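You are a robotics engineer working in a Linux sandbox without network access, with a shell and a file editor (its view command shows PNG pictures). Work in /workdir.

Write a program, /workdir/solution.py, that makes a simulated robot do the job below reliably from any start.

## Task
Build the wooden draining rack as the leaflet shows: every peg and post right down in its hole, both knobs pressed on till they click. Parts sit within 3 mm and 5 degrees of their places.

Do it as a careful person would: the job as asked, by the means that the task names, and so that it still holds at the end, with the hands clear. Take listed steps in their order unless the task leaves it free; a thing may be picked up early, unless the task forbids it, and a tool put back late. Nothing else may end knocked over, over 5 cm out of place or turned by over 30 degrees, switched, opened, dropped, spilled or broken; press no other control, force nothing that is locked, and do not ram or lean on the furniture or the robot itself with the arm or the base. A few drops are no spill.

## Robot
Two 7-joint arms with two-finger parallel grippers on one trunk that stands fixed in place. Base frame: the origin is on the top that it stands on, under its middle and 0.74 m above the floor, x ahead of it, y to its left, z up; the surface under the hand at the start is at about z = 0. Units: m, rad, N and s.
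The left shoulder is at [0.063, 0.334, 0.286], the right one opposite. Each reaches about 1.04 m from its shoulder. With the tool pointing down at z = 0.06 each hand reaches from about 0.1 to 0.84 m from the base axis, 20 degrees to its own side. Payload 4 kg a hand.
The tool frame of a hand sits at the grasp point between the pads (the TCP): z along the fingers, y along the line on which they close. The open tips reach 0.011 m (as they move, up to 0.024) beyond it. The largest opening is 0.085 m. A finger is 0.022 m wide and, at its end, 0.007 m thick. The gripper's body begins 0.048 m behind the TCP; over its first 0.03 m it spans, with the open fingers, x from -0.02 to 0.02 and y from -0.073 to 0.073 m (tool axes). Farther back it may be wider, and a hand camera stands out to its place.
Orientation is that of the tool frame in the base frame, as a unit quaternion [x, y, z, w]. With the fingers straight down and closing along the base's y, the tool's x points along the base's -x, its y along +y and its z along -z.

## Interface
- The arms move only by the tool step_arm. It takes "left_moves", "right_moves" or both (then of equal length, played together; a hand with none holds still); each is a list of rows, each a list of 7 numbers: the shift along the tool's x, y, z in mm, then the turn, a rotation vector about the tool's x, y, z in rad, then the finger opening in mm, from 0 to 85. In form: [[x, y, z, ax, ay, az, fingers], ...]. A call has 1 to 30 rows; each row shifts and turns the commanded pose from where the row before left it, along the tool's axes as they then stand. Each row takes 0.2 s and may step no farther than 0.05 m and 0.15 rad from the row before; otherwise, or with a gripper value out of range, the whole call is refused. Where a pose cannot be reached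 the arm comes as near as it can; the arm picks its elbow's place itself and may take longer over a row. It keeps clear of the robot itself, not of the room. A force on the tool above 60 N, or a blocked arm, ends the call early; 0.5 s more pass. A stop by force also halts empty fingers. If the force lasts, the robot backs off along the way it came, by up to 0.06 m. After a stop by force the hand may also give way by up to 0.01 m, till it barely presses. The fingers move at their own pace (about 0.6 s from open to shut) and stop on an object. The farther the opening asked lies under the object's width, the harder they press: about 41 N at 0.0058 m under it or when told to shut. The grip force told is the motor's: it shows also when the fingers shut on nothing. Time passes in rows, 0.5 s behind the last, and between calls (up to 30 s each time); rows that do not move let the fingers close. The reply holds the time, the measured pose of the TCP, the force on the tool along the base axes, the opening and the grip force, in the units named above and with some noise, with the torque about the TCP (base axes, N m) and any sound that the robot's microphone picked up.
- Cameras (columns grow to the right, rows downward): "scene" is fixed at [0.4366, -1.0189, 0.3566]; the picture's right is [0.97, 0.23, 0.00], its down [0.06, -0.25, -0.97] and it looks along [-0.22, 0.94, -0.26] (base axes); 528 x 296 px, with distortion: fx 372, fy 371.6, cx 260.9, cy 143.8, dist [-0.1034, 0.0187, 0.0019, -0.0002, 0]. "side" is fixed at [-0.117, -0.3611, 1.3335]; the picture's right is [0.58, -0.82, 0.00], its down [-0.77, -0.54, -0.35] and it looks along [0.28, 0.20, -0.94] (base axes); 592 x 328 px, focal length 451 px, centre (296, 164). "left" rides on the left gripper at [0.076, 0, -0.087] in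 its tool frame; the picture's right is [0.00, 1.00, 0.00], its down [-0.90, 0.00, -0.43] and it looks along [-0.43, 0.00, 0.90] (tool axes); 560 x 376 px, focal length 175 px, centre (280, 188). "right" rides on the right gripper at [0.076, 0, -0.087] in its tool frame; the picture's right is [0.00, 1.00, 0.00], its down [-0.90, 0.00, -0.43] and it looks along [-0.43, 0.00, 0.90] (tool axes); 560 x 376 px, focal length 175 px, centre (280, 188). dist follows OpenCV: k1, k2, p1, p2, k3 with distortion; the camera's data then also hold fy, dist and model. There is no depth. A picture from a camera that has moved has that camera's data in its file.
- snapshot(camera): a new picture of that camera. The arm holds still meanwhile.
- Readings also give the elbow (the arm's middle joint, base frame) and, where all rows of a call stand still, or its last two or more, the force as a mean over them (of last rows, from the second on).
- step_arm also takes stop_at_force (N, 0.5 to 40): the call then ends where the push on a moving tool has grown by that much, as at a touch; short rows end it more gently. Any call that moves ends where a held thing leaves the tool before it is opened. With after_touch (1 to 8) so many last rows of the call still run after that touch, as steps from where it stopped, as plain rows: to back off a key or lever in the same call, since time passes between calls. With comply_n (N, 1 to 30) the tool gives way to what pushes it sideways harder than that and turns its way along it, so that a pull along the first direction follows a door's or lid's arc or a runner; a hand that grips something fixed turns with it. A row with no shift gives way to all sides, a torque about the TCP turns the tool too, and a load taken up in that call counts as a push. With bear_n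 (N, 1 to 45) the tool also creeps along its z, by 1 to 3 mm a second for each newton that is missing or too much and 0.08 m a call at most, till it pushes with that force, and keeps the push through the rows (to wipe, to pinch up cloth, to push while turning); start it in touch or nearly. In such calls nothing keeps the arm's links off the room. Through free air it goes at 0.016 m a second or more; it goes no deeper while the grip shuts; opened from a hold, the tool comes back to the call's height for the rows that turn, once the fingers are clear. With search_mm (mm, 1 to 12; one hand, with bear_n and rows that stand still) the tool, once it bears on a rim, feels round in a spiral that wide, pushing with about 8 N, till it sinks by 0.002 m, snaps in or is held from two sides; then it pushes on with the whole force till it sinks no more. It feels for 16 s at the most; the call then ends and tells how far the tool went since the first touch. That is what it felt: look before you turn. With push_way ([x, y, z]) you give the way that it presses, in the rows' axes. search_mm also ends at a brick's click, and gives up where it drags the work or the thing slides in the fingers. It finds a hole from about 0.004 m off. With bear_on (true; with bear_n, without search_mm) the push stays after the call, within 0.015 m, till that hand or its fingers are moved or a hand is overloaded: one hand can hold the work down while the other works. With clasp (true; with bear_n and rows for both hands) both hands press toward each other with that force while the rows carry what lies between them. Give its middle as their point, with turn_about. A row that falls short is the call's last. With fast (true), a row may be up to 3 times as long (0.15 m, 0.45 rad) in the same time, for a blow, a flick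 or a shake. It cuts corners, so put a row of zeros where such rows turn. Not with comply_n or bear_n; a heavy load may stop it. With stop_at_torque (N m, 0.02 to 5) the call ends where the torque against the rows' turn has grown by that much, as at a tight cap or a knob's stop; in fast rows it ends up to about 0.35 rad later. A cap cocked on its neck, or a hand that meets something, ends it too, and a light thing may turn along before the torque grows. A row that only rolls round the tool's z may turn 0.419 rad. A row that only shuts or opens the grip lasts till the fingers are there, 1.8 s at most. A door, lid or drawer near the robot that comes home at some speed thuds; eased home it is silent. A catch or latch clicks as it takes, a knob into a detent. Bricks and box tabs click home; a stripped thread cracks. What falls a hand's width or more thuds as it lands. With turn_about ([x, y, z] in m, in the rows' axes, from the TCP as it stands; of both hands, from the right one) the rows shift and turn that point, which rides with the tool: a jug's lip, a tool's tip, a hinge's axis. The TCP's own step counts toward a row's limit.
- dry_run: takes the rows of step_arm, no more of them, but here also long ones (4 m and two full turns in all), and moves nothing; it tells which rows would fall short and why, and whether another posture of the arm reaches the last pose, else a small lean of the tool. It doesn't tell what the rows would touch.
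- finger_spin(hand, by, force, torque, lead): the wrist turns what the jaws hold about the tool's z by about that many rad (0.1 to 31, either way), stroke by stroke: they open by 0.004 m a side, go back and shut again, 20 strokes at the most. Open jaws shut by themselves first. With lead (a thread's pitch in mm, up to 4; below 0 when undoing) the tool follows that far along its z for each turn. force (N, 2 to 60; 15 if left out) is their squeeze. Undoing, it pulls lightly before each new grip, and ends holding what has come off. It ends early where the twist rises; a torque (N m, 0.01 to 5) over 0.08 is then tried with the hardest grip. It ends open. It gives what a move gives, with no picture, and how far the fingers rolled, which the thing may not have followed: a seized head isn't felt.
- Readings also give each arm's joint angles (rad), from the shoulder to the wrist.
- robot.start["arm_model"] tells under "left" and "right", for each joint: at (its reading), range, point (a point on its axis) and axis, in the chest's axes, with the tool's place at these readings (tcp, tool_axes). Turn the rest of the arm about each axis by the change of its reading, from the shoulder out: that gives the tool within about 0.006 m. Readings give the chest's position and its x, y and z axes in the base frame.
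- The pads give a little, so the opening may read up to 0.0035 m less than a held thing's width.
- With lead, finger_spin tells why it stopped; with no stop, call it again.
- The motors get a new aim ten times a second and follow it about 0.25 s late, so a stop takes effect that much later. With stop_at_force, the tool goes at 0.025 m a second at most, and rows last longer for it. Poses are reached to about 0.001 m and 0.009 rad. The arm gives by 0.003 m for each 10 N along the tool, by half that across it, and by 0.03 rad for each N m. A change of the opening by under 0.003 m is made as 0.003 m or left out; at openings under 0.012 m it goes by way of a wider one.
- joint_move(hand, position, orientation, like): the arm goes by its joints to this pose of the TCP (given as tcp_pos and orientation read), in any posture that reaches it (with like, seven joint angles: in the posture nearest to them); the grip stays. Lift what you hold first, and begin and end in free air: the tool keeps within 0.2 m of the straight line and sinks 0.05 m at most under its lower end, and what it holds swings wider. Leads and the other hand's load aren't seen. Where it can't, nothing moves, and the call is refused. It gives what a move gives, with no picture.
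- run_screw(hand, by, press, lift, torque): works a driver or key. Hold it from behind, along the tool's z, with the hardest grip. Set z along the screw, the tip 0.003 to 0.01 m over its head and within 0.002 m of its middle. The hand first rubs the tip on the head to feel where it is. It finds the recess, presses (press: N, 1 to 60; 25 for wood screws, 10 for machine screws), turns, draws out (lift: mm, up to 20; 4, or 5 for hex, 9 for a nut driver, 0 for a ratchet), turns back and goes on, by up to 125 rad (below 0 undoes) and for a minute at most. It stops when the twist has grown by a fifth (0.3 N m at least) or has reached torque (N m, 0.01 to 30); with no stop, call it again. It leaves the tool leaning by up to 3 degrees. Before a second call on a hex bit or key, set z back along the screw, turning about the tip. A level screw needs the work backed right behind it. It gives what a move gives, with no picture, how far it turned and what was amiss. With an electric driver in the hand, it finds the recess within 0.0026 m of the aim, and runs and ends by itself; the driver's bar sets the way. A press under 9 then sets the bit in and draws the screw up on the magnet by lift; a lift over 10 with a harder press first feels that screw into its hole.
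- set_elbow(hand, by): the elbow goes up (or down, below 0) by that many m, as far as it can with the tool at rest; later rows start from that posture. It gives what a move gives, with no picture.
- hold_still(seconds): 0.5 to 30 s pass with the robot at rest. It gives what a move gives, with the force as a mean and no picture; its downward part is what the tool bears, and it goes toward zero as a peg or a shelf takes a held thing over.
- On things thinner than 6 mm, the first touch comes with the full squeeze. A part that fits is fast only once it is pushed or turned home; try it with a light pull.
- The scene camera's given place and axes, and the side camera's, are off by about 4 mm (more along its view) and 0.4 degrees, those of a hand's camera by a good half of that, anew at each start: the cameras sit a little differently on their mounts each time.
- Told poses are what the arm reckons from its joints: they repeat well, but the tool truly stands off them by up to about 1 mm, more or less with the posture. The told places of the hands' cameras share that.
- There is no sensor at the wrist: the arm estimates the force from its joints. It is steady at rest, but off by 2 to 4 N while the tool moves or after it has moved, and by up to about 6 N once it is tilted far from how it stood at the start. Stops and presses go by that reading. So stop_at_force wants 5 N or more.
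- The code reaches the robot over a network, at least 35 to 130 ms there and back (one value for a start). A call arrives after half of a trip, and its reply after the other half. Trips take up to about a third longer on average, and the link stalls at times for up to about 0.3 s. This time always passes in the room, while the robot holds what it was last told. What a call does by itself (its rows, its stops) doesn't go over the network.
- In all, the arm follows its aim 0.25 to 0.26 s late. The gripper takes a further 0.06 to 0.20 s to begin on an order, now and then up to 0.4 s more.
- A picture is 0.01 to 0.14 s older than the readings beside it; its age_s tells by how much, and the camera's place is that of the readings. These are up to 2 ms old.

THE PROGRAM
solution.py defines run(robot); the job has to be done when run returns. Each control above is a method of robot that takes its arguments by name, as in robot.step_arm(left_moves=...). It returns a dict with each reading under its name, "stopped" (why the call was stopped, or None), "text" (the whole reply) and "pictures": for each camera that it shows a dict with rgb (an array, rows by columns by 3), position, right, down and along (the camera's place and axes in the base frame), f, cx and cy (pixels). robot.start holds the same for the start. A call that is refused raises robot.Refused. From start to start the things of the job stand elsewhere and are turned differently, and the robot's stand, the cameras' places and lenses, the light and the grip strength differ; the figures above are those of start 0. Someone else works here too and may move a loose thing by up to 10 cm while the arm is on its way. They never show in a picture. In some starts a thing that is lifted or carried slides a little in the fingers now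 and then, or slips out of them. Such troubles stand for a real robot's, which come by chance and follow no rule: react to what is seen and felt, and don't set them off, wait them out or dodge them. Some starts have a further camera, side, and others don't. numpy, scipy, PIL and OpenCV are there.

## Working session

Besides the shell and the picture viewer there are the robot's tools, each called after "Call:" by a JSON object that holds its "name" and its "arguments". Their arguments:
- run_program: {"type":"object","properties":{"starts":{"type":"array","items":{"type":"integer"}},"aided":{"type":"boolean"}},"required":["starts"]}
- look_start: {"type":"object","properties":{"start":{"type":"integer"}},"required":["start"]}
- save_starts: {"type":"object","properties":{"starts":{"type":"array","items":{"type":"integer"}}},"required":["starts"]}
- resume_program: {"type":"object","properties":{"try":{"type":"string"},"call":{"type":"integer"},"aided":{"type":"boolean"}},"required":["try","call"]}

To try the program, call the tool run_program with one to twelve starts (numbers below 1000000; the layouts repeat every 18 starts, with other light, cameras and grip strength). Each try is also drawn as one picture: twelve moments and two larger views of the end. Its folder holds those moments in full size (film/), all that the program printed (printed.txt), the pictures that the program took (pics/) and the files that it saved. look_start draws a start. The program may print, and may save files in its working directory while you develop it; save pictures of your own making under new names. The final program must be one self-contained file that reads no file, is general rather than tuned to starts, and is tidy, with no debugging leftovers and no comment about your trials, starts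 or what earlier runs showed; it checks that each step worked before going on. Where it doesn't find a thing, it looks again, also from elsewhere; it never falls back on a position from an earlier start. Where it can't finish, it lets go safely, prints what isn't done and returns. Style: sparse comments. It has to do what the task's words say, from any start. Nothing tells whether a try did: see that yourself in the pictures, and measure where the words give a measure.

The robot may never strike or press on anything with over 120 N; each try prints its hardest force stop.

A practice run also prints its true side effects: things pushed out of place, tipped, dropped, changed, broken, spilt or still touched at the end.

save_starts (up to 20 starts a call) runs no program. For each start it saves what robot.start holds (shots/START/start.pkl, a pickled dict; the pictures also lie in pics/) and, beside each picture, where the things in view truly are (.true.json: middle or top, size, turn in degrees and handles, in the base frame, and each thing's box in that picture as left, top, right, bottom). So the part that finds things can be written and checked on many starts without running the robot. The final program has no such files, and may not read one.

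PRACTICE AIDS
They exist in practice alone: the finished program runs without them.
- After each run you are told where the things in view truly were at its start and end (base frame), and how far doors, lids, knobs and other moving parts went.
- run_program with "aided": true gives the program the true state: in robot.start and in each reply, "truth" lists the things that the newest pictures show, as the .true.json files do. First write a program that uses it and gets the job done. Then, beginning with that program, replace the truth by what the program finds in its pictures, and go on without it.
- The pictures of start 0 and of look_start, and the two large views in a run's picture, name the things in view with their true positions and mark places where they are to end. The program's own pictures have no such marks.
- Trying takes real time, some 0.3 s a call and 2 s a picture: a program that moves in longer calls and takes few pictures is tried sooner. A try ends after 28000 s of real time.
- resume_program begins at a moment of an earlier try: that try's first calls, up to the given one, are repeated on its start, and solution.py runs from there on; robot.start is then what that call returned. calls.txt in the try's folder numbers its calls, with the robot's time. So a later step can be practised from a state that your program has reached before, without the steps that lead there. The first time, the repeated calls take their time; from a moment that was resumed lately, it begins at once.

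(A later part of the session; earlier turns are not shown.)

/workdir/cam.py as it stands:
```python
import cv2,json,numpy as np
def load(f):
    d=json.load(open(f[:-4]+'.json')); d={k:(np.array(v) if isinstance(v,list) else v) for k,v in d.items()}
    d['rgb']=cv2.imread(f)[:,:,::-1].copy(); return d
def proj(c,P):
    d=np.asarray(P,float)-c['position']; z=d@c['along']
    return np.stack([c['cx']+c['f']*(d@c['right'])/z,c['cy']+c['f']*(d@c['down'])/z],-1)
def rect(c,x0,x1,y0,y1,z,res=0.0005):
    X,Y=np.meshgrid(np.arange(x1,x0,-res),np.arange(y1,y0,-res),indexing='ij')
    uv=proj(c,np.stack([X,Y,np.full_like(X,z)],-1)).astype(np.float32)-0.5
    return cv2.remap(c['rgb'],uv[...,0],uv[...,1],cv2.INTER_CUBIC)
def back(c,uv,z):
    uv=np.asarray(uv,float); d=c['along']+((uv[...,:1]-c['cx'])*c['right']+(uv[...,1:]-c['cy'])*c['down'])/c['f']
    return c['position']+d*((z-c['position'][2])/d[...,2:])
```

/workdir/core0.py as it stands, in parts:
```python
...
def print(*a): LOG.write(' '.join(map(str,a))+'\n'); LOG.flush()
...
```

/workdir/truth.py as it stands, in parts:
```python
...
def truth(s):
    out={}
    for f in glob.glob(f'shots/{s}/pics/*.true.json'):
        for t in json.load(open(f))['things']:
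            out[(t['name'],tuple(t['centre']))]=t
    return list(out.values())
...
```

View /workdir/viz/a.png

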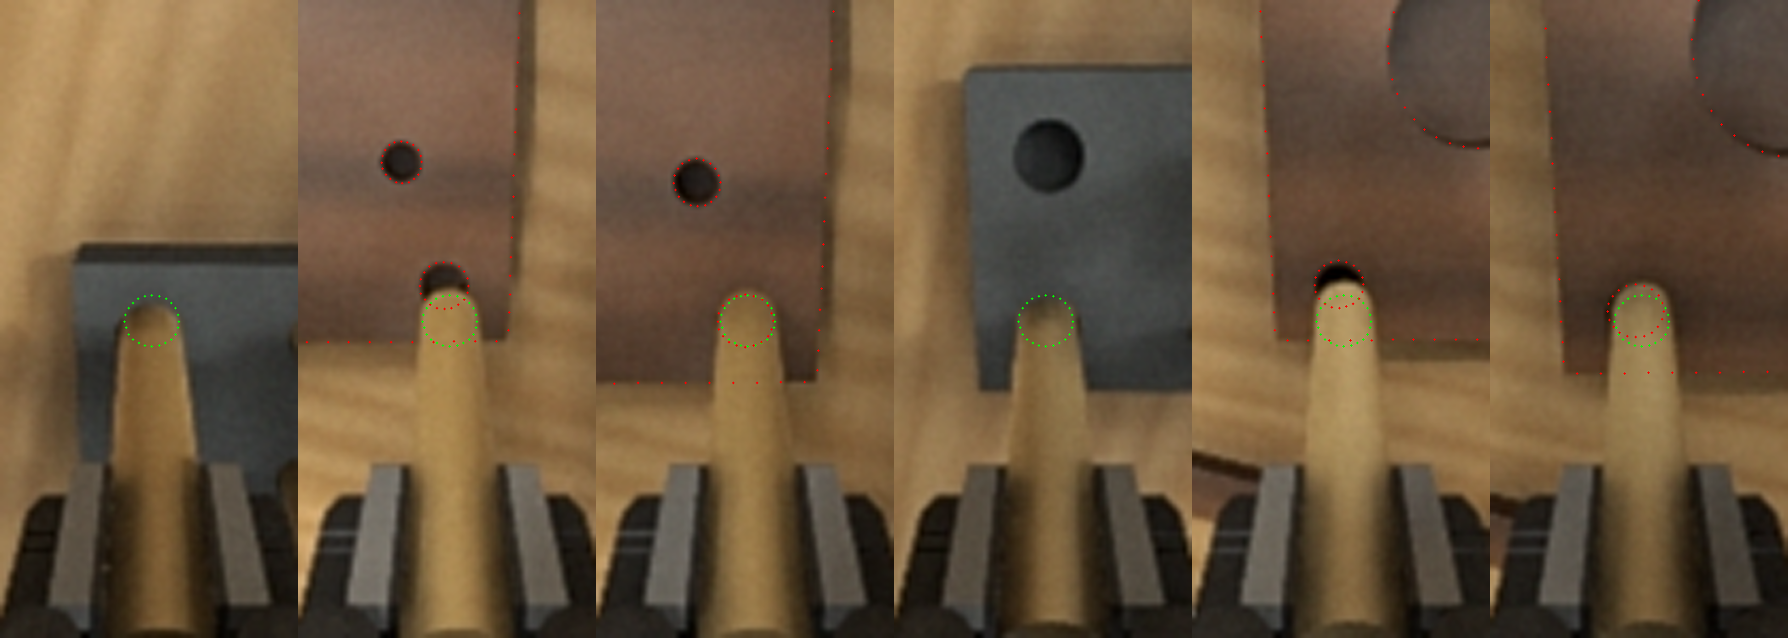

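View /workdir/viz/b.png

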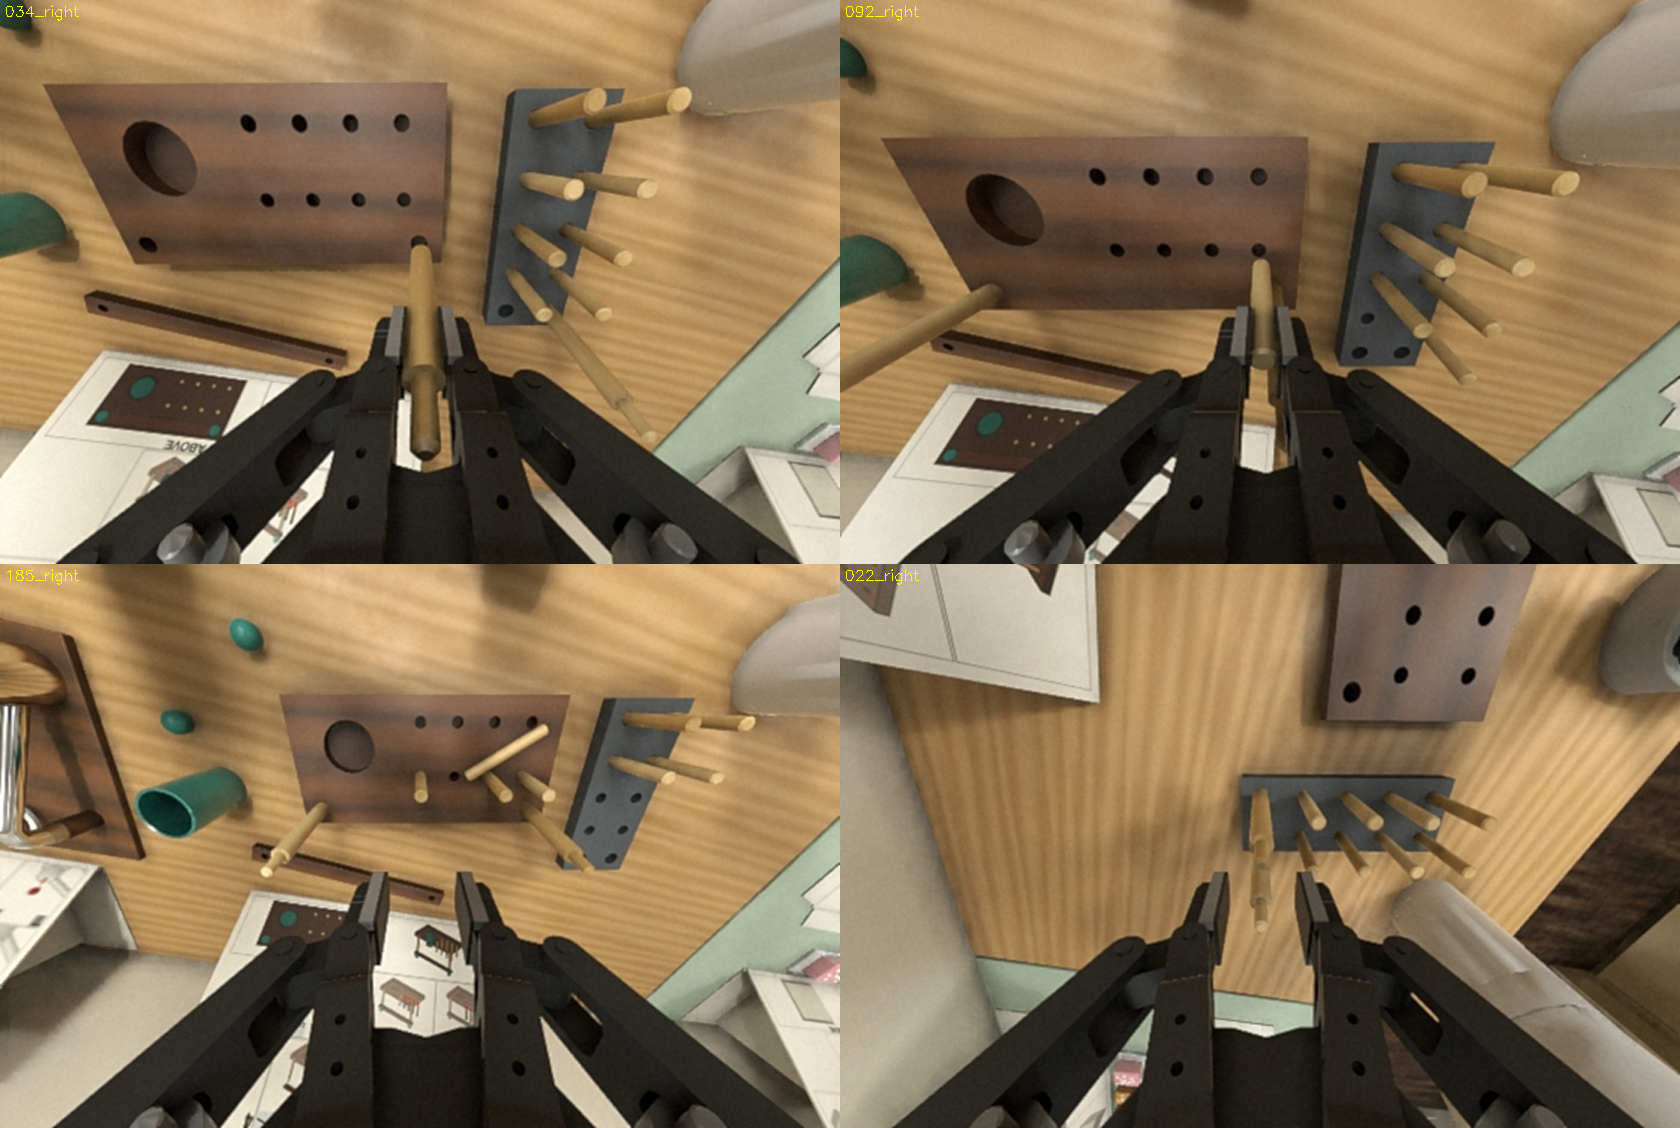

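```bash
cd /workdir && ls && cat src/a_geom.py
```

```text
cam.py
core0.py
dev.py
exp1.py
exp2.py
exp3.py
exp4.py
lib0.py
mos.py
pics
runs
shots
solution.py
src
start0
stats.py
t1.py
t2.py
truth.py
viz
x_core.py
"""Builds the wooden draining rack: posts, rail, knobs, two rows of pegs, pot."""
import itertools

import cv2
import numpy as np
from scipy import ndimage
from scipy.optimize import least_squares
from scipy.spatial.transform import Rotation

# Parts, in metres. A pose on the table is (x, y, yaw).
BASE = (0.300, 0.144, 0.030)
HOLDER = (0.220, 0.084, 0.024)
RAIL = (0.292, 0.024, 0.014)
POST_HOLES = [(-0.128, 0.052), (0.128, 0.052)]
PEG_HOLES = [(u, v) for v in (0.012, -0.046) for u in (-0.115, -0.075, -0.035, 0.005)]
POT_HOLE = (0.085, -0.020)
BORES = ([(*h, 0.0082) for h in POST_HOLES] + [(*h, 0.0063) for h in PEG_HOLES]
         + [(*POT_HOLE, 0.0284)])
RAIL_BORES = [(-0.128, 0.0, 0.0055), (0.128, 0.0, 0.0055)]
SOCKETS = [(u, v) for u in (0.09, 0.045, 0.0, -0.045, -0.09) for v in (-0.0225, 0.0225)]
FLOOR = 0.008
PEG_R, PEG_LEN = 0.006, 0.095
POST_R, POST_LEN, TIP_R, SHOULDER = 0.008, 0.161, 0.005, 0.138
KNOB_R, KNOB_LEN = 0.012, 0.025
POT_R, POT_LEN = 0.0275, 0.095

CAMERA = np.array([0.076, 0.0, -0.087])
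UP = np.array([0.0, 0.0, 1.0])


def wrap(a):
    return (a + np.pi) % (2 * np.pi) - np.pi


def heading(a):
    return np.stack([np.cos(a), np.sin(a)], -1)


def turn(v, a):
    v = np.asarray(v, float)
    c, s = np.cos(a), np.sin(a)
    return np.stack([c * v[..., 0] - s * v[..., 1], s * v[..., 0] + c * v[..., 1]], -1)


def place(pose, uv):
    return turn(uv, pose[2]) + np.asarray(pose[:2])


def lift(xy, z):
    xy = np.asarray(xy, float)[..., :2]
    return np.concatenate([xy, np.broadcast_to(z, xy.shape[:-1])[..., None]], -1)


def norm(v):
    return np.linalg.norm(v, axis=-1)


def frame(psi, tilt=0.0):
    """Tool axes: the camera's side faces psi, and the hand leans to that side by tilt."""
    c, s, ct, st = np.cos(psi), np.sin(psi), np.cos(tilt), np.sin(tilt)
    return np.array([[c * ct, s, -c * st], [s * ct, -c, -s * st], [-st, 0.0, -ct]])


def box(x, y, z):
    return np.array(list(itertools.product(x, y, z)), float)


def block(pose, size, margin=0.0):
    a, b = size[0] / 2 + margin, size[1] / 2 + margin
    c = box((-a, a), (-b, b), (0, size[2] + margin))
    return lift(place(pose, c[:, :2]), c[:, 2])


def rod(xy, radius, z0, z1):
    ring = np.asarray(xy[:2]) + radius * heading(np.arange(16) * np.pi / 8)
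    return np.vstack([lift(ring, z0), lift(ring, z1)])


def finger_reach(gap):
    return 0.024 - 0.057 * (1 - np.sqrt(1 - ((gap / 2 - 0.0057) / 0.057) ** 2))


def gripper_solids(gap):
    """Convex pieces of the hand in the tool frame: pads, links, palm, then the rest."""
    h, tip = gap / 2, finger_reach(gap)
    knuckle = -0.070 - 0.26 * gap
    pads, links = [], []
    for s in (-1, 1):
        pads.append(box((-0.011, 0.011), (s * h, s * (h + 0.008)), (tip - 0.042, tip)))
        joint = box((-0.02, 0.02), (s * h, s * (h + 0.016)), (tip - 0.055, tip - 0.042))
        links.append(np.vstack([joint, box((-0.02, 0.02), (s * 0.006, s * 0.02), (-0.08,))]))
        joint = box((-0.015, 0.015), (s * h, s * (h + 0.029)), (tip - 0.055, tip - 0.042))
        links.append(np.vstack([joint, box((-0.015, 0.015), (s * 0.045, s * 0.067), (knuckle,))]))
    palm = np.vstack([box((-0.02, 0.02), (-0.022, 0.022), (-0.048,)),
                      box((-0.02, 0.02), (-0.043, 0.043), (-0.08, -0.1))])
    rest = [rod((0, 0), 0.039, -0.095, -0.16), rod((0, 0), 0.046, -0.16, -0.26),
            box((-0.057, -0.02), (-0.018, 0.018), (-0.08, -0.125)),
            box((0.062, 0.099), (-0.014, 0.014), (-0.083, -0.118)),
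            box((0.03, 0.083), (-0.047, 0.047), (-0.135, -0.18))]
    return pads + links + [palm] + rest
```

```bash
cd /workdir && cat src/b_vision.py
```

```text
# ---------------------------------------------------------------- seeing

def step(x, lo, hi):
    return np.clip((x - lo) / (hi - lo), 0, 1)


class View:
    """A hand camera's picture, its colours taken relative to the table's."""

    def __init__(self, picture, gap, mount):
        self.f = picture['f']
        self.centre = np.array([picture['cx'], picture['cy']], float)
        self.told = np.asarray(picture['position'], float)
        u, _, vt = np.linalg.svd(np.stack([picture[k] for k in ('right', 'down', 'along')], 1))
        self.told_axes = u @ vt
        self.remount(mount)
        c, s = np.cos(0.446), np.sin(0.446)
        self.tool_axes = self.told_axes @ np.array([[0, 1, 0], [-c, 0, -s], [-s, 0, c]])
        self.tool = self.told - self.tool_axes @ CAMERA
        rgb = np.asarray(picture['rgb'], np.float32)[..., :3]
        self.free = np.ones(rgb.shape[:2], np.float32)
        self.hide([s @ self.tool_axes.T + self.tool for s in gripper_solids(gap)[:8]], 7)
        self.free[int(self.centre[1] + 0.72 * self.f):] = 0
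        log = np.log(cv2.GaussianBlur(rgb, (0, 0), 0.8) + 6)
        lab = np.stack([log.mean(2), log[..., 0] - log[..., 1], log[..., 1] - log[..., 2]], -1)
        pixels = lab[self.free > 0][::7]
        pixels = pixels[(pixels[:, 1] > 0.05) & (pixels[:, 1] < 0.45)]
        table = np.array([4.9, 0.23, 0.38])
        if len(pixels) > 100:
            pixels = pixels[pixels[:, 2] > np.percentile(pixels[:, 2], 90) - 0.08]
            table = np.median(pixels[pixels[:, 0] >= np.percentile(pixels[:, 0], 30)], 0)
        light, red, yellow = np.moveaxis((lab - table).astype(np.float32), -1, 0)
        self.light, self.red, self.yellow = light, red, yellow
        self.shade = light + 1.5 * yellow
        self.grey = cv2.GaussianBlur(rgb @ np.float32([0.45, 0.55, 0]), (0, 0), 0.6)
        self.teal = step(-red, 0.33, 0.55)
        self.wood = step(red - yellow - 0.1 * light, 0.1, 0.2) * step(red, -0.17, -0.1) * step(-light, 0, 0.15)
        self.slate = (step(-red, 0.1, 0.17) * step(-yellow, 0.2, 0.28) * step(-light, 0.1, 0.3)
                      * step(light, -1.3, -1.05) * (1 - self.teal))
        self.table = (step(yellow - 0.12 * np.minimum(light, 0), -0.16, -0.1) * step(red, -0.16, -0.11)
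                      * step(yellow - red, -0.14, -0.1) * step(-yellow, -0.28, -0.2) * step(light, -1.0, -0.8))

    def remount(self, mount):
        self.pos = self.told + self.told_axes @ mount[:3]
        self.axes = self.told_axes @ Rotation.from_rotvec(mount[3:]).as_matrix()

    def project(self, points):
        d = (np.asarray(points) - self.pos) @ self.axes
        return np.clip(self.centre - 0.5 + self.f * d[..., :2] / np.maximum(d[..., 2:], 0.004), -9e3, 9e3)

    def ray(self, uv):
        return lift((np.asarray(uv) + 0.5 - self.centre) / self.f, 1.0) @ self.axes.T

    def back(self, uv, z):
        d = self.ray(uv)
        return self.pos + d * ((z - self.pos[2]) / d[..., 2])[..., None]

    def silhouette(self, solids, grow=0):
        mask = np.zeros(self.free.shape, np.uint8)
        for s in solids:
            hull = cv2.convexHull(np.round(self.project(s) * 8).astype(np.int32))
            cv2.fillConvexPoly(mask, hull, 1, shift=3)
        return cv2.dilate(mask, np.ones((2 * grow + 1,) * 2, np.uint8))

    def hide(self, solids, grow=2):
        self.free[self.silhouette(solids, grow) > 0] = 0

    def pick(self, image, uv, order=1):
        return ndimage.map_coordinates(image, [uv[..., 1], uv[..., 0]], order=order, mode='nearest')

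    def sample(self, image, points):
        return self.pick(image, self.project(points))

    def sees(self, points):
        uv = self.project(points)
        inside = np.all((uv > 1) & (uv < np.array(self.free.shape[::-1]) - 2), -1)
        return inside & (self.pick(self.free, uv, 0) > 0.5)

    def edges(self, image, points, normals, reach):
        """Pixels where the image rises most along the normals, and their weights."""
        uv = self.project(points)
        along = self.project(points + 0.001 * normals) - uv
        along /= norm(along)[:, None]
        t = np.arange(-reach - 0.5, reach + 0.6, 0.25)
        line = self.pick(image, uv[:, None] + t[:, None] * along[:, None])
        rise = ndimage.gaussian_filter1d(line, 2.0, axis=1, order=1, mode='nearest') * 4
        k = np.clip(rise.argmax(1), 1, len(t) - 2)
        a, b, c = (rise[np.arange(len(k)), k + i] for i in (-1, 0, 1))
        shift = t[k] + 0.125 * (a - c) / np.minimum(a - 2 * b + c, -1e-9)
        good = (abs(shift) < reach) & (b >= a) & (b >= c) & self.sees(points)
        return uv + np.where(good, shift, 0)[:, None] * along, np.where(good, np.maximum(b, 0), 0)


class Shape:
    """Edge points of a flat part in its own frame; normals point from dark to light."""

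    def __init__(self, size, bores=(), outline=1.0):
        self.top, self.size = size[2], size
        uv, normal, group = [], [], []
        for axis, s in itertools.product((0, 1), (-1, 1)):
            n = np.eye(2)[axis] * s
            run = np.linspace(-1, 1, int(size[1 - axis] / 0.008) + 4) * (size[1 - axis] / 2 - 0.004)
            uv.append(n * size[axis] / 2 + run[:, None] * np.eye(2)[1 - axis])
            normal.append(np.tile(n, (len(run), 1)))
            group += [-1] * len(run)
        for i, (u, v, r) in enumerate(bores):
            n = heading(np.linspace(0, 2 * np.pi, 20 if r < 0.02 else 40, endpoint=False))
            uv.append((u, v) + r * n)
            normal.append(n)
            group += [i] * len(n)
        self.uv, self.normal, self.group = np.vstack(uv), np.vstack(normal), np.array(group)
        self.weight = np.where(self.group < 0, outline, 1.0)

    def points(self, view, pose):
        xy, n = place(pose, self.uv), turn(self.normal, pose[2])
        side_seen = (self.group < 0) & (((view.pos[:2] - xy) * n).sum(1) > 0)
        return lift(xy, np.where(side_seen, 0.0, self.top)), lift(n, 0.0)

    def search(self, view, pose, reach, swing):
        """The best pose within reach and swing, with the share of its edges that shows."""
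        p, n = self.points(view, pose)
        gy, gx = np.gradient(cv2.GaussianBlur(view.shade, (0, 0), 0.9))
        gx, gy = gx * view.free, gy * view.free
        d = view.project(p + 0.001 * n) - view.project(p)
        d /= norm(d)[:, None]
        line = np.arange(-reach, reach + 1e-6, 0.0015)
        shifts = lift(np.stack(np.meshgrid(line, line), -1).reshape(-1, 1, 2), 0.0)
        best = (-np.inf, pose)
        for a in np.arange(-swing, swing + 1e-6, 0.012):
            q = lift(turn(p[:, :2] - pose[:2], a) + pose[:2], p[:, 2]) + shifts
            uv = np.round(view.project(q)).astype(int)
            u, v = np.clip(uv[..., 0], 0, gx.shape[1] - 1), np.clip(uv[..., 1], 0, gx.shape[0] - 1)
            rise = (gx[v, u] * d[:, 0] + gy[v, u] * d[:, 1]) * (u == uv[..., 0]) * (v == uv[..., 1])
            score = np.tanh(rise / 0.1).sum(1)
            k = score.argmax()
            if score[k] > best[0]:
                best = (score[k], np.asarray(pose) + [*shifts[k, 0, :2], a])
        return best[1]

    def measure(self, view, pose, reach=2.0):
        p, n = self.points(view, pose)
        uv, rise = view.edges(view.grey, p, n, reach)
        contrast = rise / (view.pick(view.grey, uv) + 10)
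        pixel = norm(p - view.pos) / view.f
        return uv, p[:, 2], step(contrast, 0.025, 0.12) * self.weight, pixel

    def misfit(self, view, pose, seen):
        uv, z, _, pixel = seen
        off = view.back(uv, z)[:, :2] - place(pose, self.uv)
        return (off * turn(self.normal, pose[2])).sum(1) / pixel

    def fit(self, views, pose, reach=0.006, swing=0.036, weight=1.0):
        """Refined pose, and the share of the edges in view that agree with it."""
        if reach:
            pose = self.search(views[-1], np.asarray(pose, float), reach, swing)
        start, bias = np.array(pose, float), np.zeros(2)
        kind = (self.group >= 0).astype(int)
        for width in (2.5, 1.5):
            seen = [self.measure(v, pose, width) for v in views]

            def cost(x):
                parts = [(self.misfit(v, x[:3], s) - x[3:][kind]) * s[2] * weight for v, s in zip(views, seen)]
                return np.concatenate(parts + [(x[:3] - start) * (30, 30, 4), x[3:] * 2])
            x = least_squares(cost, np.r_[pose, bias], loss='cauchy', f_scale=0.3,
                              x_scale=[1e-3, 1e-3, 1e-2, 1, 1]).x
            pose, bias = x[:3], x[3:]
        shown = np.concatenate([v.sees(self.points(v, pose)[0]) for v in views])
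        agree = np.concatenate([(abs(self.misfit(v, pose, s) - bias[kind]) < 0.8) & (s[2] > 0.1 * self.weight)
                                for v, s in zip(views, seen)])
        return pose, agree.sum() / max(shown.sum(), 0.3 * len(self.uv))


BASE_SHAPE = Shape(BASE, BORES, 0.35)
HOLDER_SHAPE = Shape(HOLDER)
RAIL_SHAPE = Shape(RAIL, RAIL_BORES, 0.6)


def calibrate(views, pose, mount):
    """The camera's error on its mount, from views of the base at several turns of the hand."""
    seen = []
    for v in views:
        own, _ = BASE_SHAPE.fit([v], pose, 0.012, 0.036)
        x = np.r_[mount, own]
        for width in (4.0, 2.5, 1.5):
            s = BASE_SHAPE.measure(v, x[6:], width)

            def single(y):
                v.remount(y[:6])
                return np.r_[BASE_SHAPE.misfit(v, y[6:], s) * s[2], (y[:6] - mount) * 60]
            x = least_squares(single, x, loss='cauchy', f_scale=0.3 * width, x_scale=1e-3).x
            v.remount(x[:6])
        seen.append(BASE_SHAPE.measure(v, x[6:], 1.5))
    kind = (BASE_SHAPE.group >= 0).astype(int)

    def cost(y):
        parts = [y[:3] * 100, y[3:6] * 80]
        for v, s in zip(views, seen):
            v.remount(y[:6])
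            parts.append((BASE_SHAPE.misfit(v, y[6:9], s) - y[9:][kind]) * s[2])
        return np.concatenate(parts)
    y = np.r_[mount, pose, 0, 0]
    for loss, scale in (('soft_l1', 1.0), ('cauchy', 0.35)):
        y = least_squares(cost, y, loss=loss, f_scale=scale, x_scale=[1e-3] * 9 + [1, 1]).x
    left = cost(y)[6:]
    return y[:6], y[6:9], np.sqrt(np.mean(np.minimum(left[left != 0] ** 2, 1)))


class Sheet:
    """A grid over the table."""

    def __init__(self, cell, x=(-0.15, 0.72), y=(-0.8, 0.75)):
        self.cell, self.origin = cell, np.array([x[0], y[0]])
        self.xy = np.stack(np.meshgrid(np.arange(*x, cell), np.arange(*y, cell), indexing='ij'), -1)
        self.shape = self.xy.shape[:2]

    def index(self, xy):
        ij = np.round((np.asarray(xy)[..., :2] - self.origin) / self.cell).astype(int)
        return np.clip(ij[..., 0], 0, self.shape[0] - 1), np.clip(ij[..., 1], 0, self.shape[1] - 1)

    def mosaic(self, views, layer, z):
        points = lift(self.xy, z)
        total, weight = np.zeros(self.shape), np.full(self.shape, 1e-3)
        for v in views:
            w = v.sees(points) * ((v.pos[2] - z) / norm(points - v.pos)) ** 4
            total += w * v.sample(getattr(v, layer), points)
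            weight += w
        return (total / weight).astype(np.float32)

    def rectangles(self, image, size, count):
        """Likely poses of a rectangle that stands out from its surroundings."""
        n = int((np.hypot(*size[:2]) / 2 + 0.02) / self.cell)
        offsets = np.stack(np.mgrid[-n:n + 1, -n:n + 1], -1) * self.cell
        best, angle = np.full(self.shape, -9.0), np.zeros(self.shape)
        for a in np.arange(0, np.pi, 0.035):
            out = (abs(turn(offsets, -a)) - np.array(size[:2]) / 2).max(-1)
            inner, ring = out < 0, (out > 0.003) & (out < 0.018)
            score = cv2.filter2D(image, -1, np.float32(inner / inner.sum() - ring / ring.sum()),
                                 borderType=cv2.BORDER_CONSTANT)
            angle[score > best] = a
            best = np.maximum(best, score)
        found = []
        for _ in range(count):
            ij = np.unravel_index(best.argmax(), best.shape)
            found.append((best[ij], np.r_[self.xy[ij], angle[ij]]))
            best[norm(self.xy - self.xy[ij]) < 0.05] = -9
        return found
```

```bash
cd /workdir && cat x_core.py && cat exp4.py && cat dev.py truth.py mos.py
```

```text
LOG=open('log.txt','w')
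def log(*a): LOG.write(' '.join(map(str,a))+'\n'); LOG.flush()
np.set_printoptions(suppress=True,linewidth=200)
class Arm:
    def __init__(s,robot,name):
        s.robot,s.name=robot,name; s.side=1 if name=='left' else -1; s.mount=np.zeros(6)
        s.sh=np.array([0.06,0.33*s.side,0.286]); s.take(robot.start); s.sync(); s.g=85
    def take(s,r):
        n=s.name; s.r=r; s.mp=np.array(r[n+'_tcp_pos']); s.mR=Rotation.from_quat(r[n+'_orientation']).as_matrix()
        s.F=np.array(r[n+'_wrist_force']); s.gap=r[n+'_finger_gap']; s.q=np.array(r[n+'_joint angles'])
    def bearing(s,p): return np.arctan2(p[1]-s.sh[1],p[0]-s.sh[0])
    def sync(s):
        s.p,s.R=s.mp.copy(),s.mR.copy()
        near=s.bearing(s.p-0.31*s.R[:,2])-s.side*s.q[6]
        s.psi=near+wrap(np.arctan2(s.R[0,1],-s.R[1,1])-near); s.tilt=np.arctan2(-s.R[2,0],-s.R[2,2])
    def wound(s,p,psi): return s.bearing(p)+wrap(psi-s.bearing(p))
    def go(s,p=None,psi=None,tilt=None,g=None,step=0.045,pad=0,polar=False,dz=0,**kw):
        p=(s.p if p is None else np.array(p,float))+dz*UP; psi=s.psi if psi is None else psi; tilt=s.tilt if tilt is None else tilt; g=s.g if g is None else g
        n=int(max(1,np.ceil(np.linalg.norm(p-s.p)*(1.5 if polar else 1)/step),np.ceil(np.hypot(psi-s.psi,tilt-s.tilt)/0.13)))
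        rows=[];pc,Rc=s.p,s.R
        b0,b1=s.bearing(s.p),s.bearing(p);r0,r1=np.hypot(*(s.p-s.sh)[:2]),np.hypot(*(p-s.sh)[:2])
        for i in range(1,n+1):
            t=i/n; pn=s.p+(p-s.p)*t
            if polar:
                b=b0+(b1-b0)*t;pn[:2]=s.sh[:2]+(r0+(r1-r0)*t)*np.array([np.cos(b),np.sin(b)])
            Rn=frame(s.psi+(psi-s.psi)*t,s.tilt+(tilt-s.tilt)*t)
            rows.append([float(v) for v in [*(Rc.T@(pn-pc)*1000),*Rotation.from_matrix(Rc.T@Rn).as_rotvec(),g]]); pc,Rc=pn,Rn
        rows+=[[0,0,0,0,0,0,g]]*pad
        for i in range(0,len(rows),30):
            r=s.robot.step_arm(**{s.name+'_moves':rows[i:i+30]},**kw)
            if r['stopped']: break
        s.take(r); s.p,s.R,s.g,s.psi,s.tilt=p,Rc,g,psi,tilt
        err=s.mp-p
        log(s.name[0],'t=%.1f'%r['clock'],(p*1000).round(1),'%.2f %.2f'%(psi,tilt),'e',(err*1000).round(1),(1000*Rotation.from_matrix(s.mR@Rc.T).as_rotvec()).round(0),'F',s.F,'g',s.gap,r[s.name+'_gripper_force'],r['stopped'] or '',kw or '')
        ex=[l for l in r['text'].split('\n') if not l.startswith(('left_','right_','chest','clock','truth','left joints','right joints'))]
        if ex: log('    ',ex)
        if r['stopped'] or np.linalg.norm(err)>0.004 or kw.get('bear_n'): s.sync()
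        return r
    def trim(s,p):
        s.go(s.p+(np.array(p)-s.mp))
    def look(s):
        return View(s.robot.snapshot(camera=s.name)['pictures'][s.name],s.gap,s.mount)
def tru(r,name): return [t for t in r['truth'] if t['name']==name]
def tp(t): return np.array([*t['centre'][:2],np.radians(t['yaw'])])
def setup(robot):
    A=Arm(robot,'right'); L=Arm(robot,'left')
    for H in (A,L): H.go([H.p[0],H.p[1],0.38])
    L.go([0.18,0.64,0.40],L.psi,polar=True)
    b=tp(tru(robot.start,'rack base')[0])
    c=np.array([max(b[0],0.22),b[1],0.22]); be=A.bearing(c)
    A.go([c[0],c[1],0.36],be+2.0,0.0,polar=True); V=[]
    for d in (-2.0,0.0,2.0):
        A.go(c,be+d); V.append(A.look())
    A.mount,b,e=calibrate(V,b,A.mount); log('cal',A.mount,b,e)
    return A,L,b
def run(robot):
    A,L,b=setup(robot)
    T=robot.start
    posts=tru(T,'rail post'); 
    A.go([0.25,0.2,0.28],A.wound([0.25,0.2],np.pi),polar=True); v=A.look(); r=A.go()
    pegs=tru(r,'plate peg')+tru(r,'rail post'); log(len(pegs))
    h=np.r_[np.mean([t['centre'] for t in pegs],0)[:2],np.radians(pegs[0]['yaw']+90)]
    h2,q=HOLDER_SHAPE.fit([v],h); log('holder',h,h2,q); h=h2
    for i in range(6):
        post=i<2
        xy=place(h,SOCKETS[i]); zg=0.128 if post else 0.100; hang=zg-FLOOR
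        psi=A.wound(xy,h[2]-np.pi/2)
        A.go(lift(xy,0.26),psi,g=32,polar=True); A.go(lift(xy,0.21 if post else 0.15)); v=A.look()
        h,q=HOLDER_SHAPE.fit([v],h); log('holder',h,q); xy=place(h,SOCKETS[i])
        A.trim(lift(xy,A.p[2])); A.go(lift(A.p,zg),stop_at_force=8)
        A.go(g=0,pad=2); A.look(); A.go(dz=0.03,step=0.01); A.go(lift(A.p,0.30))
        uv=POST_HOLES[i] if post else PEG_HOLES[i-2]
        xy=place(b,uv); psi=A.wound(xy,b[2]-np.pi/2)
        A.go(lift(xy,0.30),psi,polar=True); A.go(lift(xy,0.03+hang+0.035)); v=A.look()
        b,q=BASE_SHAPE.fit([v],b); log('base',b,q); xy=place(b,uv)
        off=[0,0,0,0.001,0.002,0.003][i]
        xy=xy+[0,off]
        A.trim(lift(xy,0.03+hang+0.004)); A.trim(lift(xy,0.03+hang+0.002)); A.look()
        A.go(lift(A.p,zg-0.006),step=0.002,stop_at_force=10)
        log('ZZ',i,A.mp[2]-zg)
        if A.mp[2]-zg>0.015:
            A.go(pad=2,bear_n=15,search_mm=5); log('ZZ',i,A.mp[2]-zg)
        A.look()
        r=A.go(g=32,pad=2); A.go(lift(A.p,0.26)); A.look(); r=A.go()
        log([ (t['centre'],t['tilt'],t['foot_top_z']) for t in r['truth'] if norm(np.array(t['centre'][:2])-xy)<0.01])
import glob,json,sys,time,cv2,numpy as np
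from cam import load
from mos import mos
from truth import truth
for f in sorted(glob.glob('src/*.py')): exec(compile(open(f).read(),f,'exec'))
def things(s):
    N={}
    for t in truth(s%18): N.setdefault(t['name'],[]).append(t)
    return N
def tp(t): return np.array([*t['centre'][:2],np.radians(t['yaw'])])
import json,glob,pickle,numpy as np
def truth(s):
    out={}
    for f in glob.glob(f'shots/{s}/pics/*.true.json'):
        for t in json.load(open(f))['things']:
            out[(t['name'],tuple(t['centre']))]=t
    return list(out.values())
if __name__=='__main__':
  for s in range(18):
    T=truth(s)
    d=pickle.load(open(f'shots/{s}/start.pkl','rb'))
    print(s,'L',d['left_tcp_pos'],'R',d['right_tcp_pos'],'sh',d['arm_model']['left']['point'][0],d['arm_model']['right']['point'][0],d['chest position'], list(d['pictures']), d['pictures']['right']['f'],d['pictures']['right']['rgb'].shape)
    pegs=[t for t in T if t['name']=='plate peg']
    print('   pegs',len(pegs),np.mean([t['centre'] for t in pegs],0).round(3),pegs[0]['yaw'],pegs[0]['size'])
    for t in T:
        if t['name']!='plate peg': print('  ',t['name'],t['centre'],t['size'],t['yaw'],end=';')
    print()
import cv2,sys,numpy as np
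def mos(fs,out,cols=2,scale=1.5,rot=False,crop=None):
    ims=[]
    for f in fs:
        im=cv2.imread(f) if isinstance(f,str) else f
        if crop: im=im[crop[1]:crop[3],crop[0]:crop[2]]
        if rot: im=im[::-1,::-1]
        im=cv2.resize(im,None,fx=scale,fy=scale,interpolation=cv2.INTER_CUBIC)
        if isinstance(f,str): cv2.putText(im,f.split('/')[-1][:-4],(4,16),0,0.5,(0,255,255),1)
        ims.append(im)
    h=max(i.shape[0] for i in ims);w=max(i.shape[1] for i in ims)
    ims=[cv2.copyMakeBorder(i,0,h-i.shape[0],0,w-i.shape[1],0) for i in ims]
    while len(ims)%cols: ims.append(np.zeros_like(ims[0]))
    cv2.imwrite(out,np.vstack([np.hstack(ims[i:i+cols]) for i in range(0,len(ims),cols)]))
```

```bash
cd /workdir && cat t2.py; ls runs; ls runs/008_start22 runs/008_start22/pics | head -80; cat shots/22/pics/*.true.json 2>/dev/null | head -5; python3 -c "
from truth import truth
import json
for t in truth(4): print({k:v for k,v in t.items() if k!='box'})
"
```

```text
from dev import *
d='runs/008_start22'
fs=sorted(glob.glob(d+'/pics/*right.png'))[5:]
m=np.array([-0.00174306,0.00017691,0.00072788,-0.00365959,0.00334019,0.00162288])
b=np.array([0.23671283,-0.02322321,-1.35834472])
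out=[]
for i in (0,1,2):
  for k in (1,2,3):
    f=fs[i*6+k]; c=load(f); v=View(c,0.012,m)
    K=5;x0,y0=245,95
    im=cv2.resize(c['rgb'][y0:y0+150,x0:x0+70,::-1],None,fx=K,fy=K,interpolation=cv2.INTER_CUBIC)
    def dr(P,col):
        for u in v.project(P): cv2.circle(im,tuple(np.round((u-[x0,y0]+0.5)*K-0.5).astype(int)),1,col,-1)
    r=0.008 if i<2 else 0.006; hang=0.12 if i<2 else 0.092
    ring=heading(np.arange(24)*np.pi/12)
    dr(lift(ring*r,hang)@v.tool_axes.T+v.tool,(0,255,0))
    dr(lift(ring*(0.005 if i<2 else r),hang-(0.161 if i<2 else 0.095))@v.tool_axes.T+v.tool,(0,255,0))
    dr(BASE_SHAPE.points(v,b)[0],(0,0,255))
    out.append(im)
mos(out[:6],'viz/a.png',6,0.85)
mos([fs[2],fs[14],fs[-1],fs[0]],'viz/b.png',2,1.5)
002_start5
003_start5
004_start5
006_start18
006_start23
006_start25
006_start30
007_start18
007_start19
007_start23
007_start25
007_start26
007_start30
007_start35
007_start45
008_start22
runs/008_start22:
calls.txt
film
film.png
log.txt
pics
printed.txt
solution.py

runs/008_start22/pics:
000_left.json
000_left.png
000_right.json
000_right.png
000_scene.json
000_scene.png
000_side.json
000_side.png
009_right.json
009_right.png
011_right.json
011_right.png
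014_right.json
014_right.png
016_right.json
016_right.png
022_right.json
022_right.png
027_right.json
027_right.png
034_right.json
034_right.png
038_right.json
038_right.png
042_right.json
042_right.png
045_right.json
045_right.png
051_right.json
051_right.png
056_right.json
056_right.png
063_right.json
063_right.png
067_right.json
067_right.png
071_right.json
071_right.png
074_right.json
074_right.png
080_right.json
080_right.png
085_right.json
085_right.png
092_right.json
092_right.png
095_right.json
095_right.png
099_right.json
099_right.png
102_right.json
102_right.png
108_right.json
108_right.png
112_right.json
112_right.png
120_right.json
120_right.png
123_right.json
123_right.png
127_right.json
127_right.png
130_right.json
130_right.png
136_right.json
136_right.png
140_right.json
140_right.png
147_right.json
147_right.png
{'name': 'rack base', 'centre': [0.238, -0.025, 0.015], 'size': [0.3, 0.144, 0.03], 'yaw': -78.0, 'tilt': 0, 'foot_top_z': [0.0, 0.03]}
{'name': 'plate peg', 'centre': [0.143, 0.183, 0.056], 'size': [0.012, 0.012, 0.095], 'yaw': -78.0, 'tilt': 0, 'foot_top_z': [0.008, 0.103]}
{'name': 'plate peg', 'centre': [0.133, 0.227, 0.056], 'size': [0.012, 0.012, 0.095], 'yaw': -78.0, 'tilt': 0, 'foot_top_z': [0.008, 0.103]}
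{'name': 'plate peg', 'centre': [0.187, 0.192, 0.056], 'size': [0.012, 0.012, 0.095], 'yaw': -78.0, 'tilt': 0, 'foot_top_z': [0.008, 0.103]}
{'name': 'plate peg', 'centre': [0.177, 0.236, 0.056], 'size': [0.012, 0.012, 0.095], 'yaw': -78.0, 'tilt': 0, 'foot_top_z': [0.008, 0.103]}
{'name': 'plate peg', 'centre': [0.231, 0.202, 0.056], 'size': [0.012, 0.012, 0.095], 'yaw': -78.0, 'tilt': 0, 'foot_top_z': [0.008, 0.103]}
{'name': 'plate peg', 'centre': [0.221, 0.246, 0.056], 'size': [0.012, 0.012, 0.095], 'yaw': -78.0, 'tilt': 0, 'foot_top_z': [0.008, 0.103]}
{'name': 'plate peg', 'centre': [0.275, 0.211, 0.056], 'size': [0.012, 0.012, 0.095], 'yaw': -78.0, 'tilt': 0, 'foot_top_z': [0.008, 0.103]}
{'name': 'plate peg', 'centre': [0.265, 0.255, 0.056], 'size': [0.012, 0.012, 0.095], 'yaw': -78.0, 'tilt': 0, 'foot_top_z': [0.008, 0.103]}
{'name': 'rail post', 'centre': [0.319, 0.221, 0.089], 'size': [0.016, 0.016, 0.161], 'yaw': -78.0, 'tilt': 0, 'foot_top_z': [0.008, 0.169]}
{'name': 'rail post', 'centre': [0.309, 0.265, 0.089], 'size': [0.016, 0.016, 0.161], 'yaw': -78.0, 'tilt': 0, 'foot_top_z': [0.008, 0.169]}
{'name': 'cloth rail', 'centre': [0.428, -0.094, 0.007], 'size': [0.292, 0.024, 0.014], 'yaw': 84.0, 'tilt': 0, 'foot_top_z': [0.0, 0.014]}
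{'name': 'cutlery pot', 'centre': [0.326, -0.272, 0.048], 'size': [0.055, 0.055, 0.095], 'yaw': 132.0, 'tilt': 0, 'foot_top_z': [0.0, 0.095]}
{'name': 'rail knob', 'centre': [0.156, -0.224, 0.013], 'size': [0.024, 0.023, 0.025], 'yaw': -62.0, 'tilt': 0, 'foot_top_z': [0.0, 0.025]}
{'name': 'rail knob', 'centre': [0.254, -0.308, 0.013], 'size': [0.024, 0.023, 0.025], 'yaw': 55.0, 'tilt': 0, 'foot_top_z': [0.0, 0.025]}
{'name': 'rack leaflet', 'centre': [0.587, -0.04, 0.133], 'size': [0.42, 0.193, 0.265], 'yaw': -90.0, 'tilt': 0, 'foot_top_z': [0.0, 0.265]}
```

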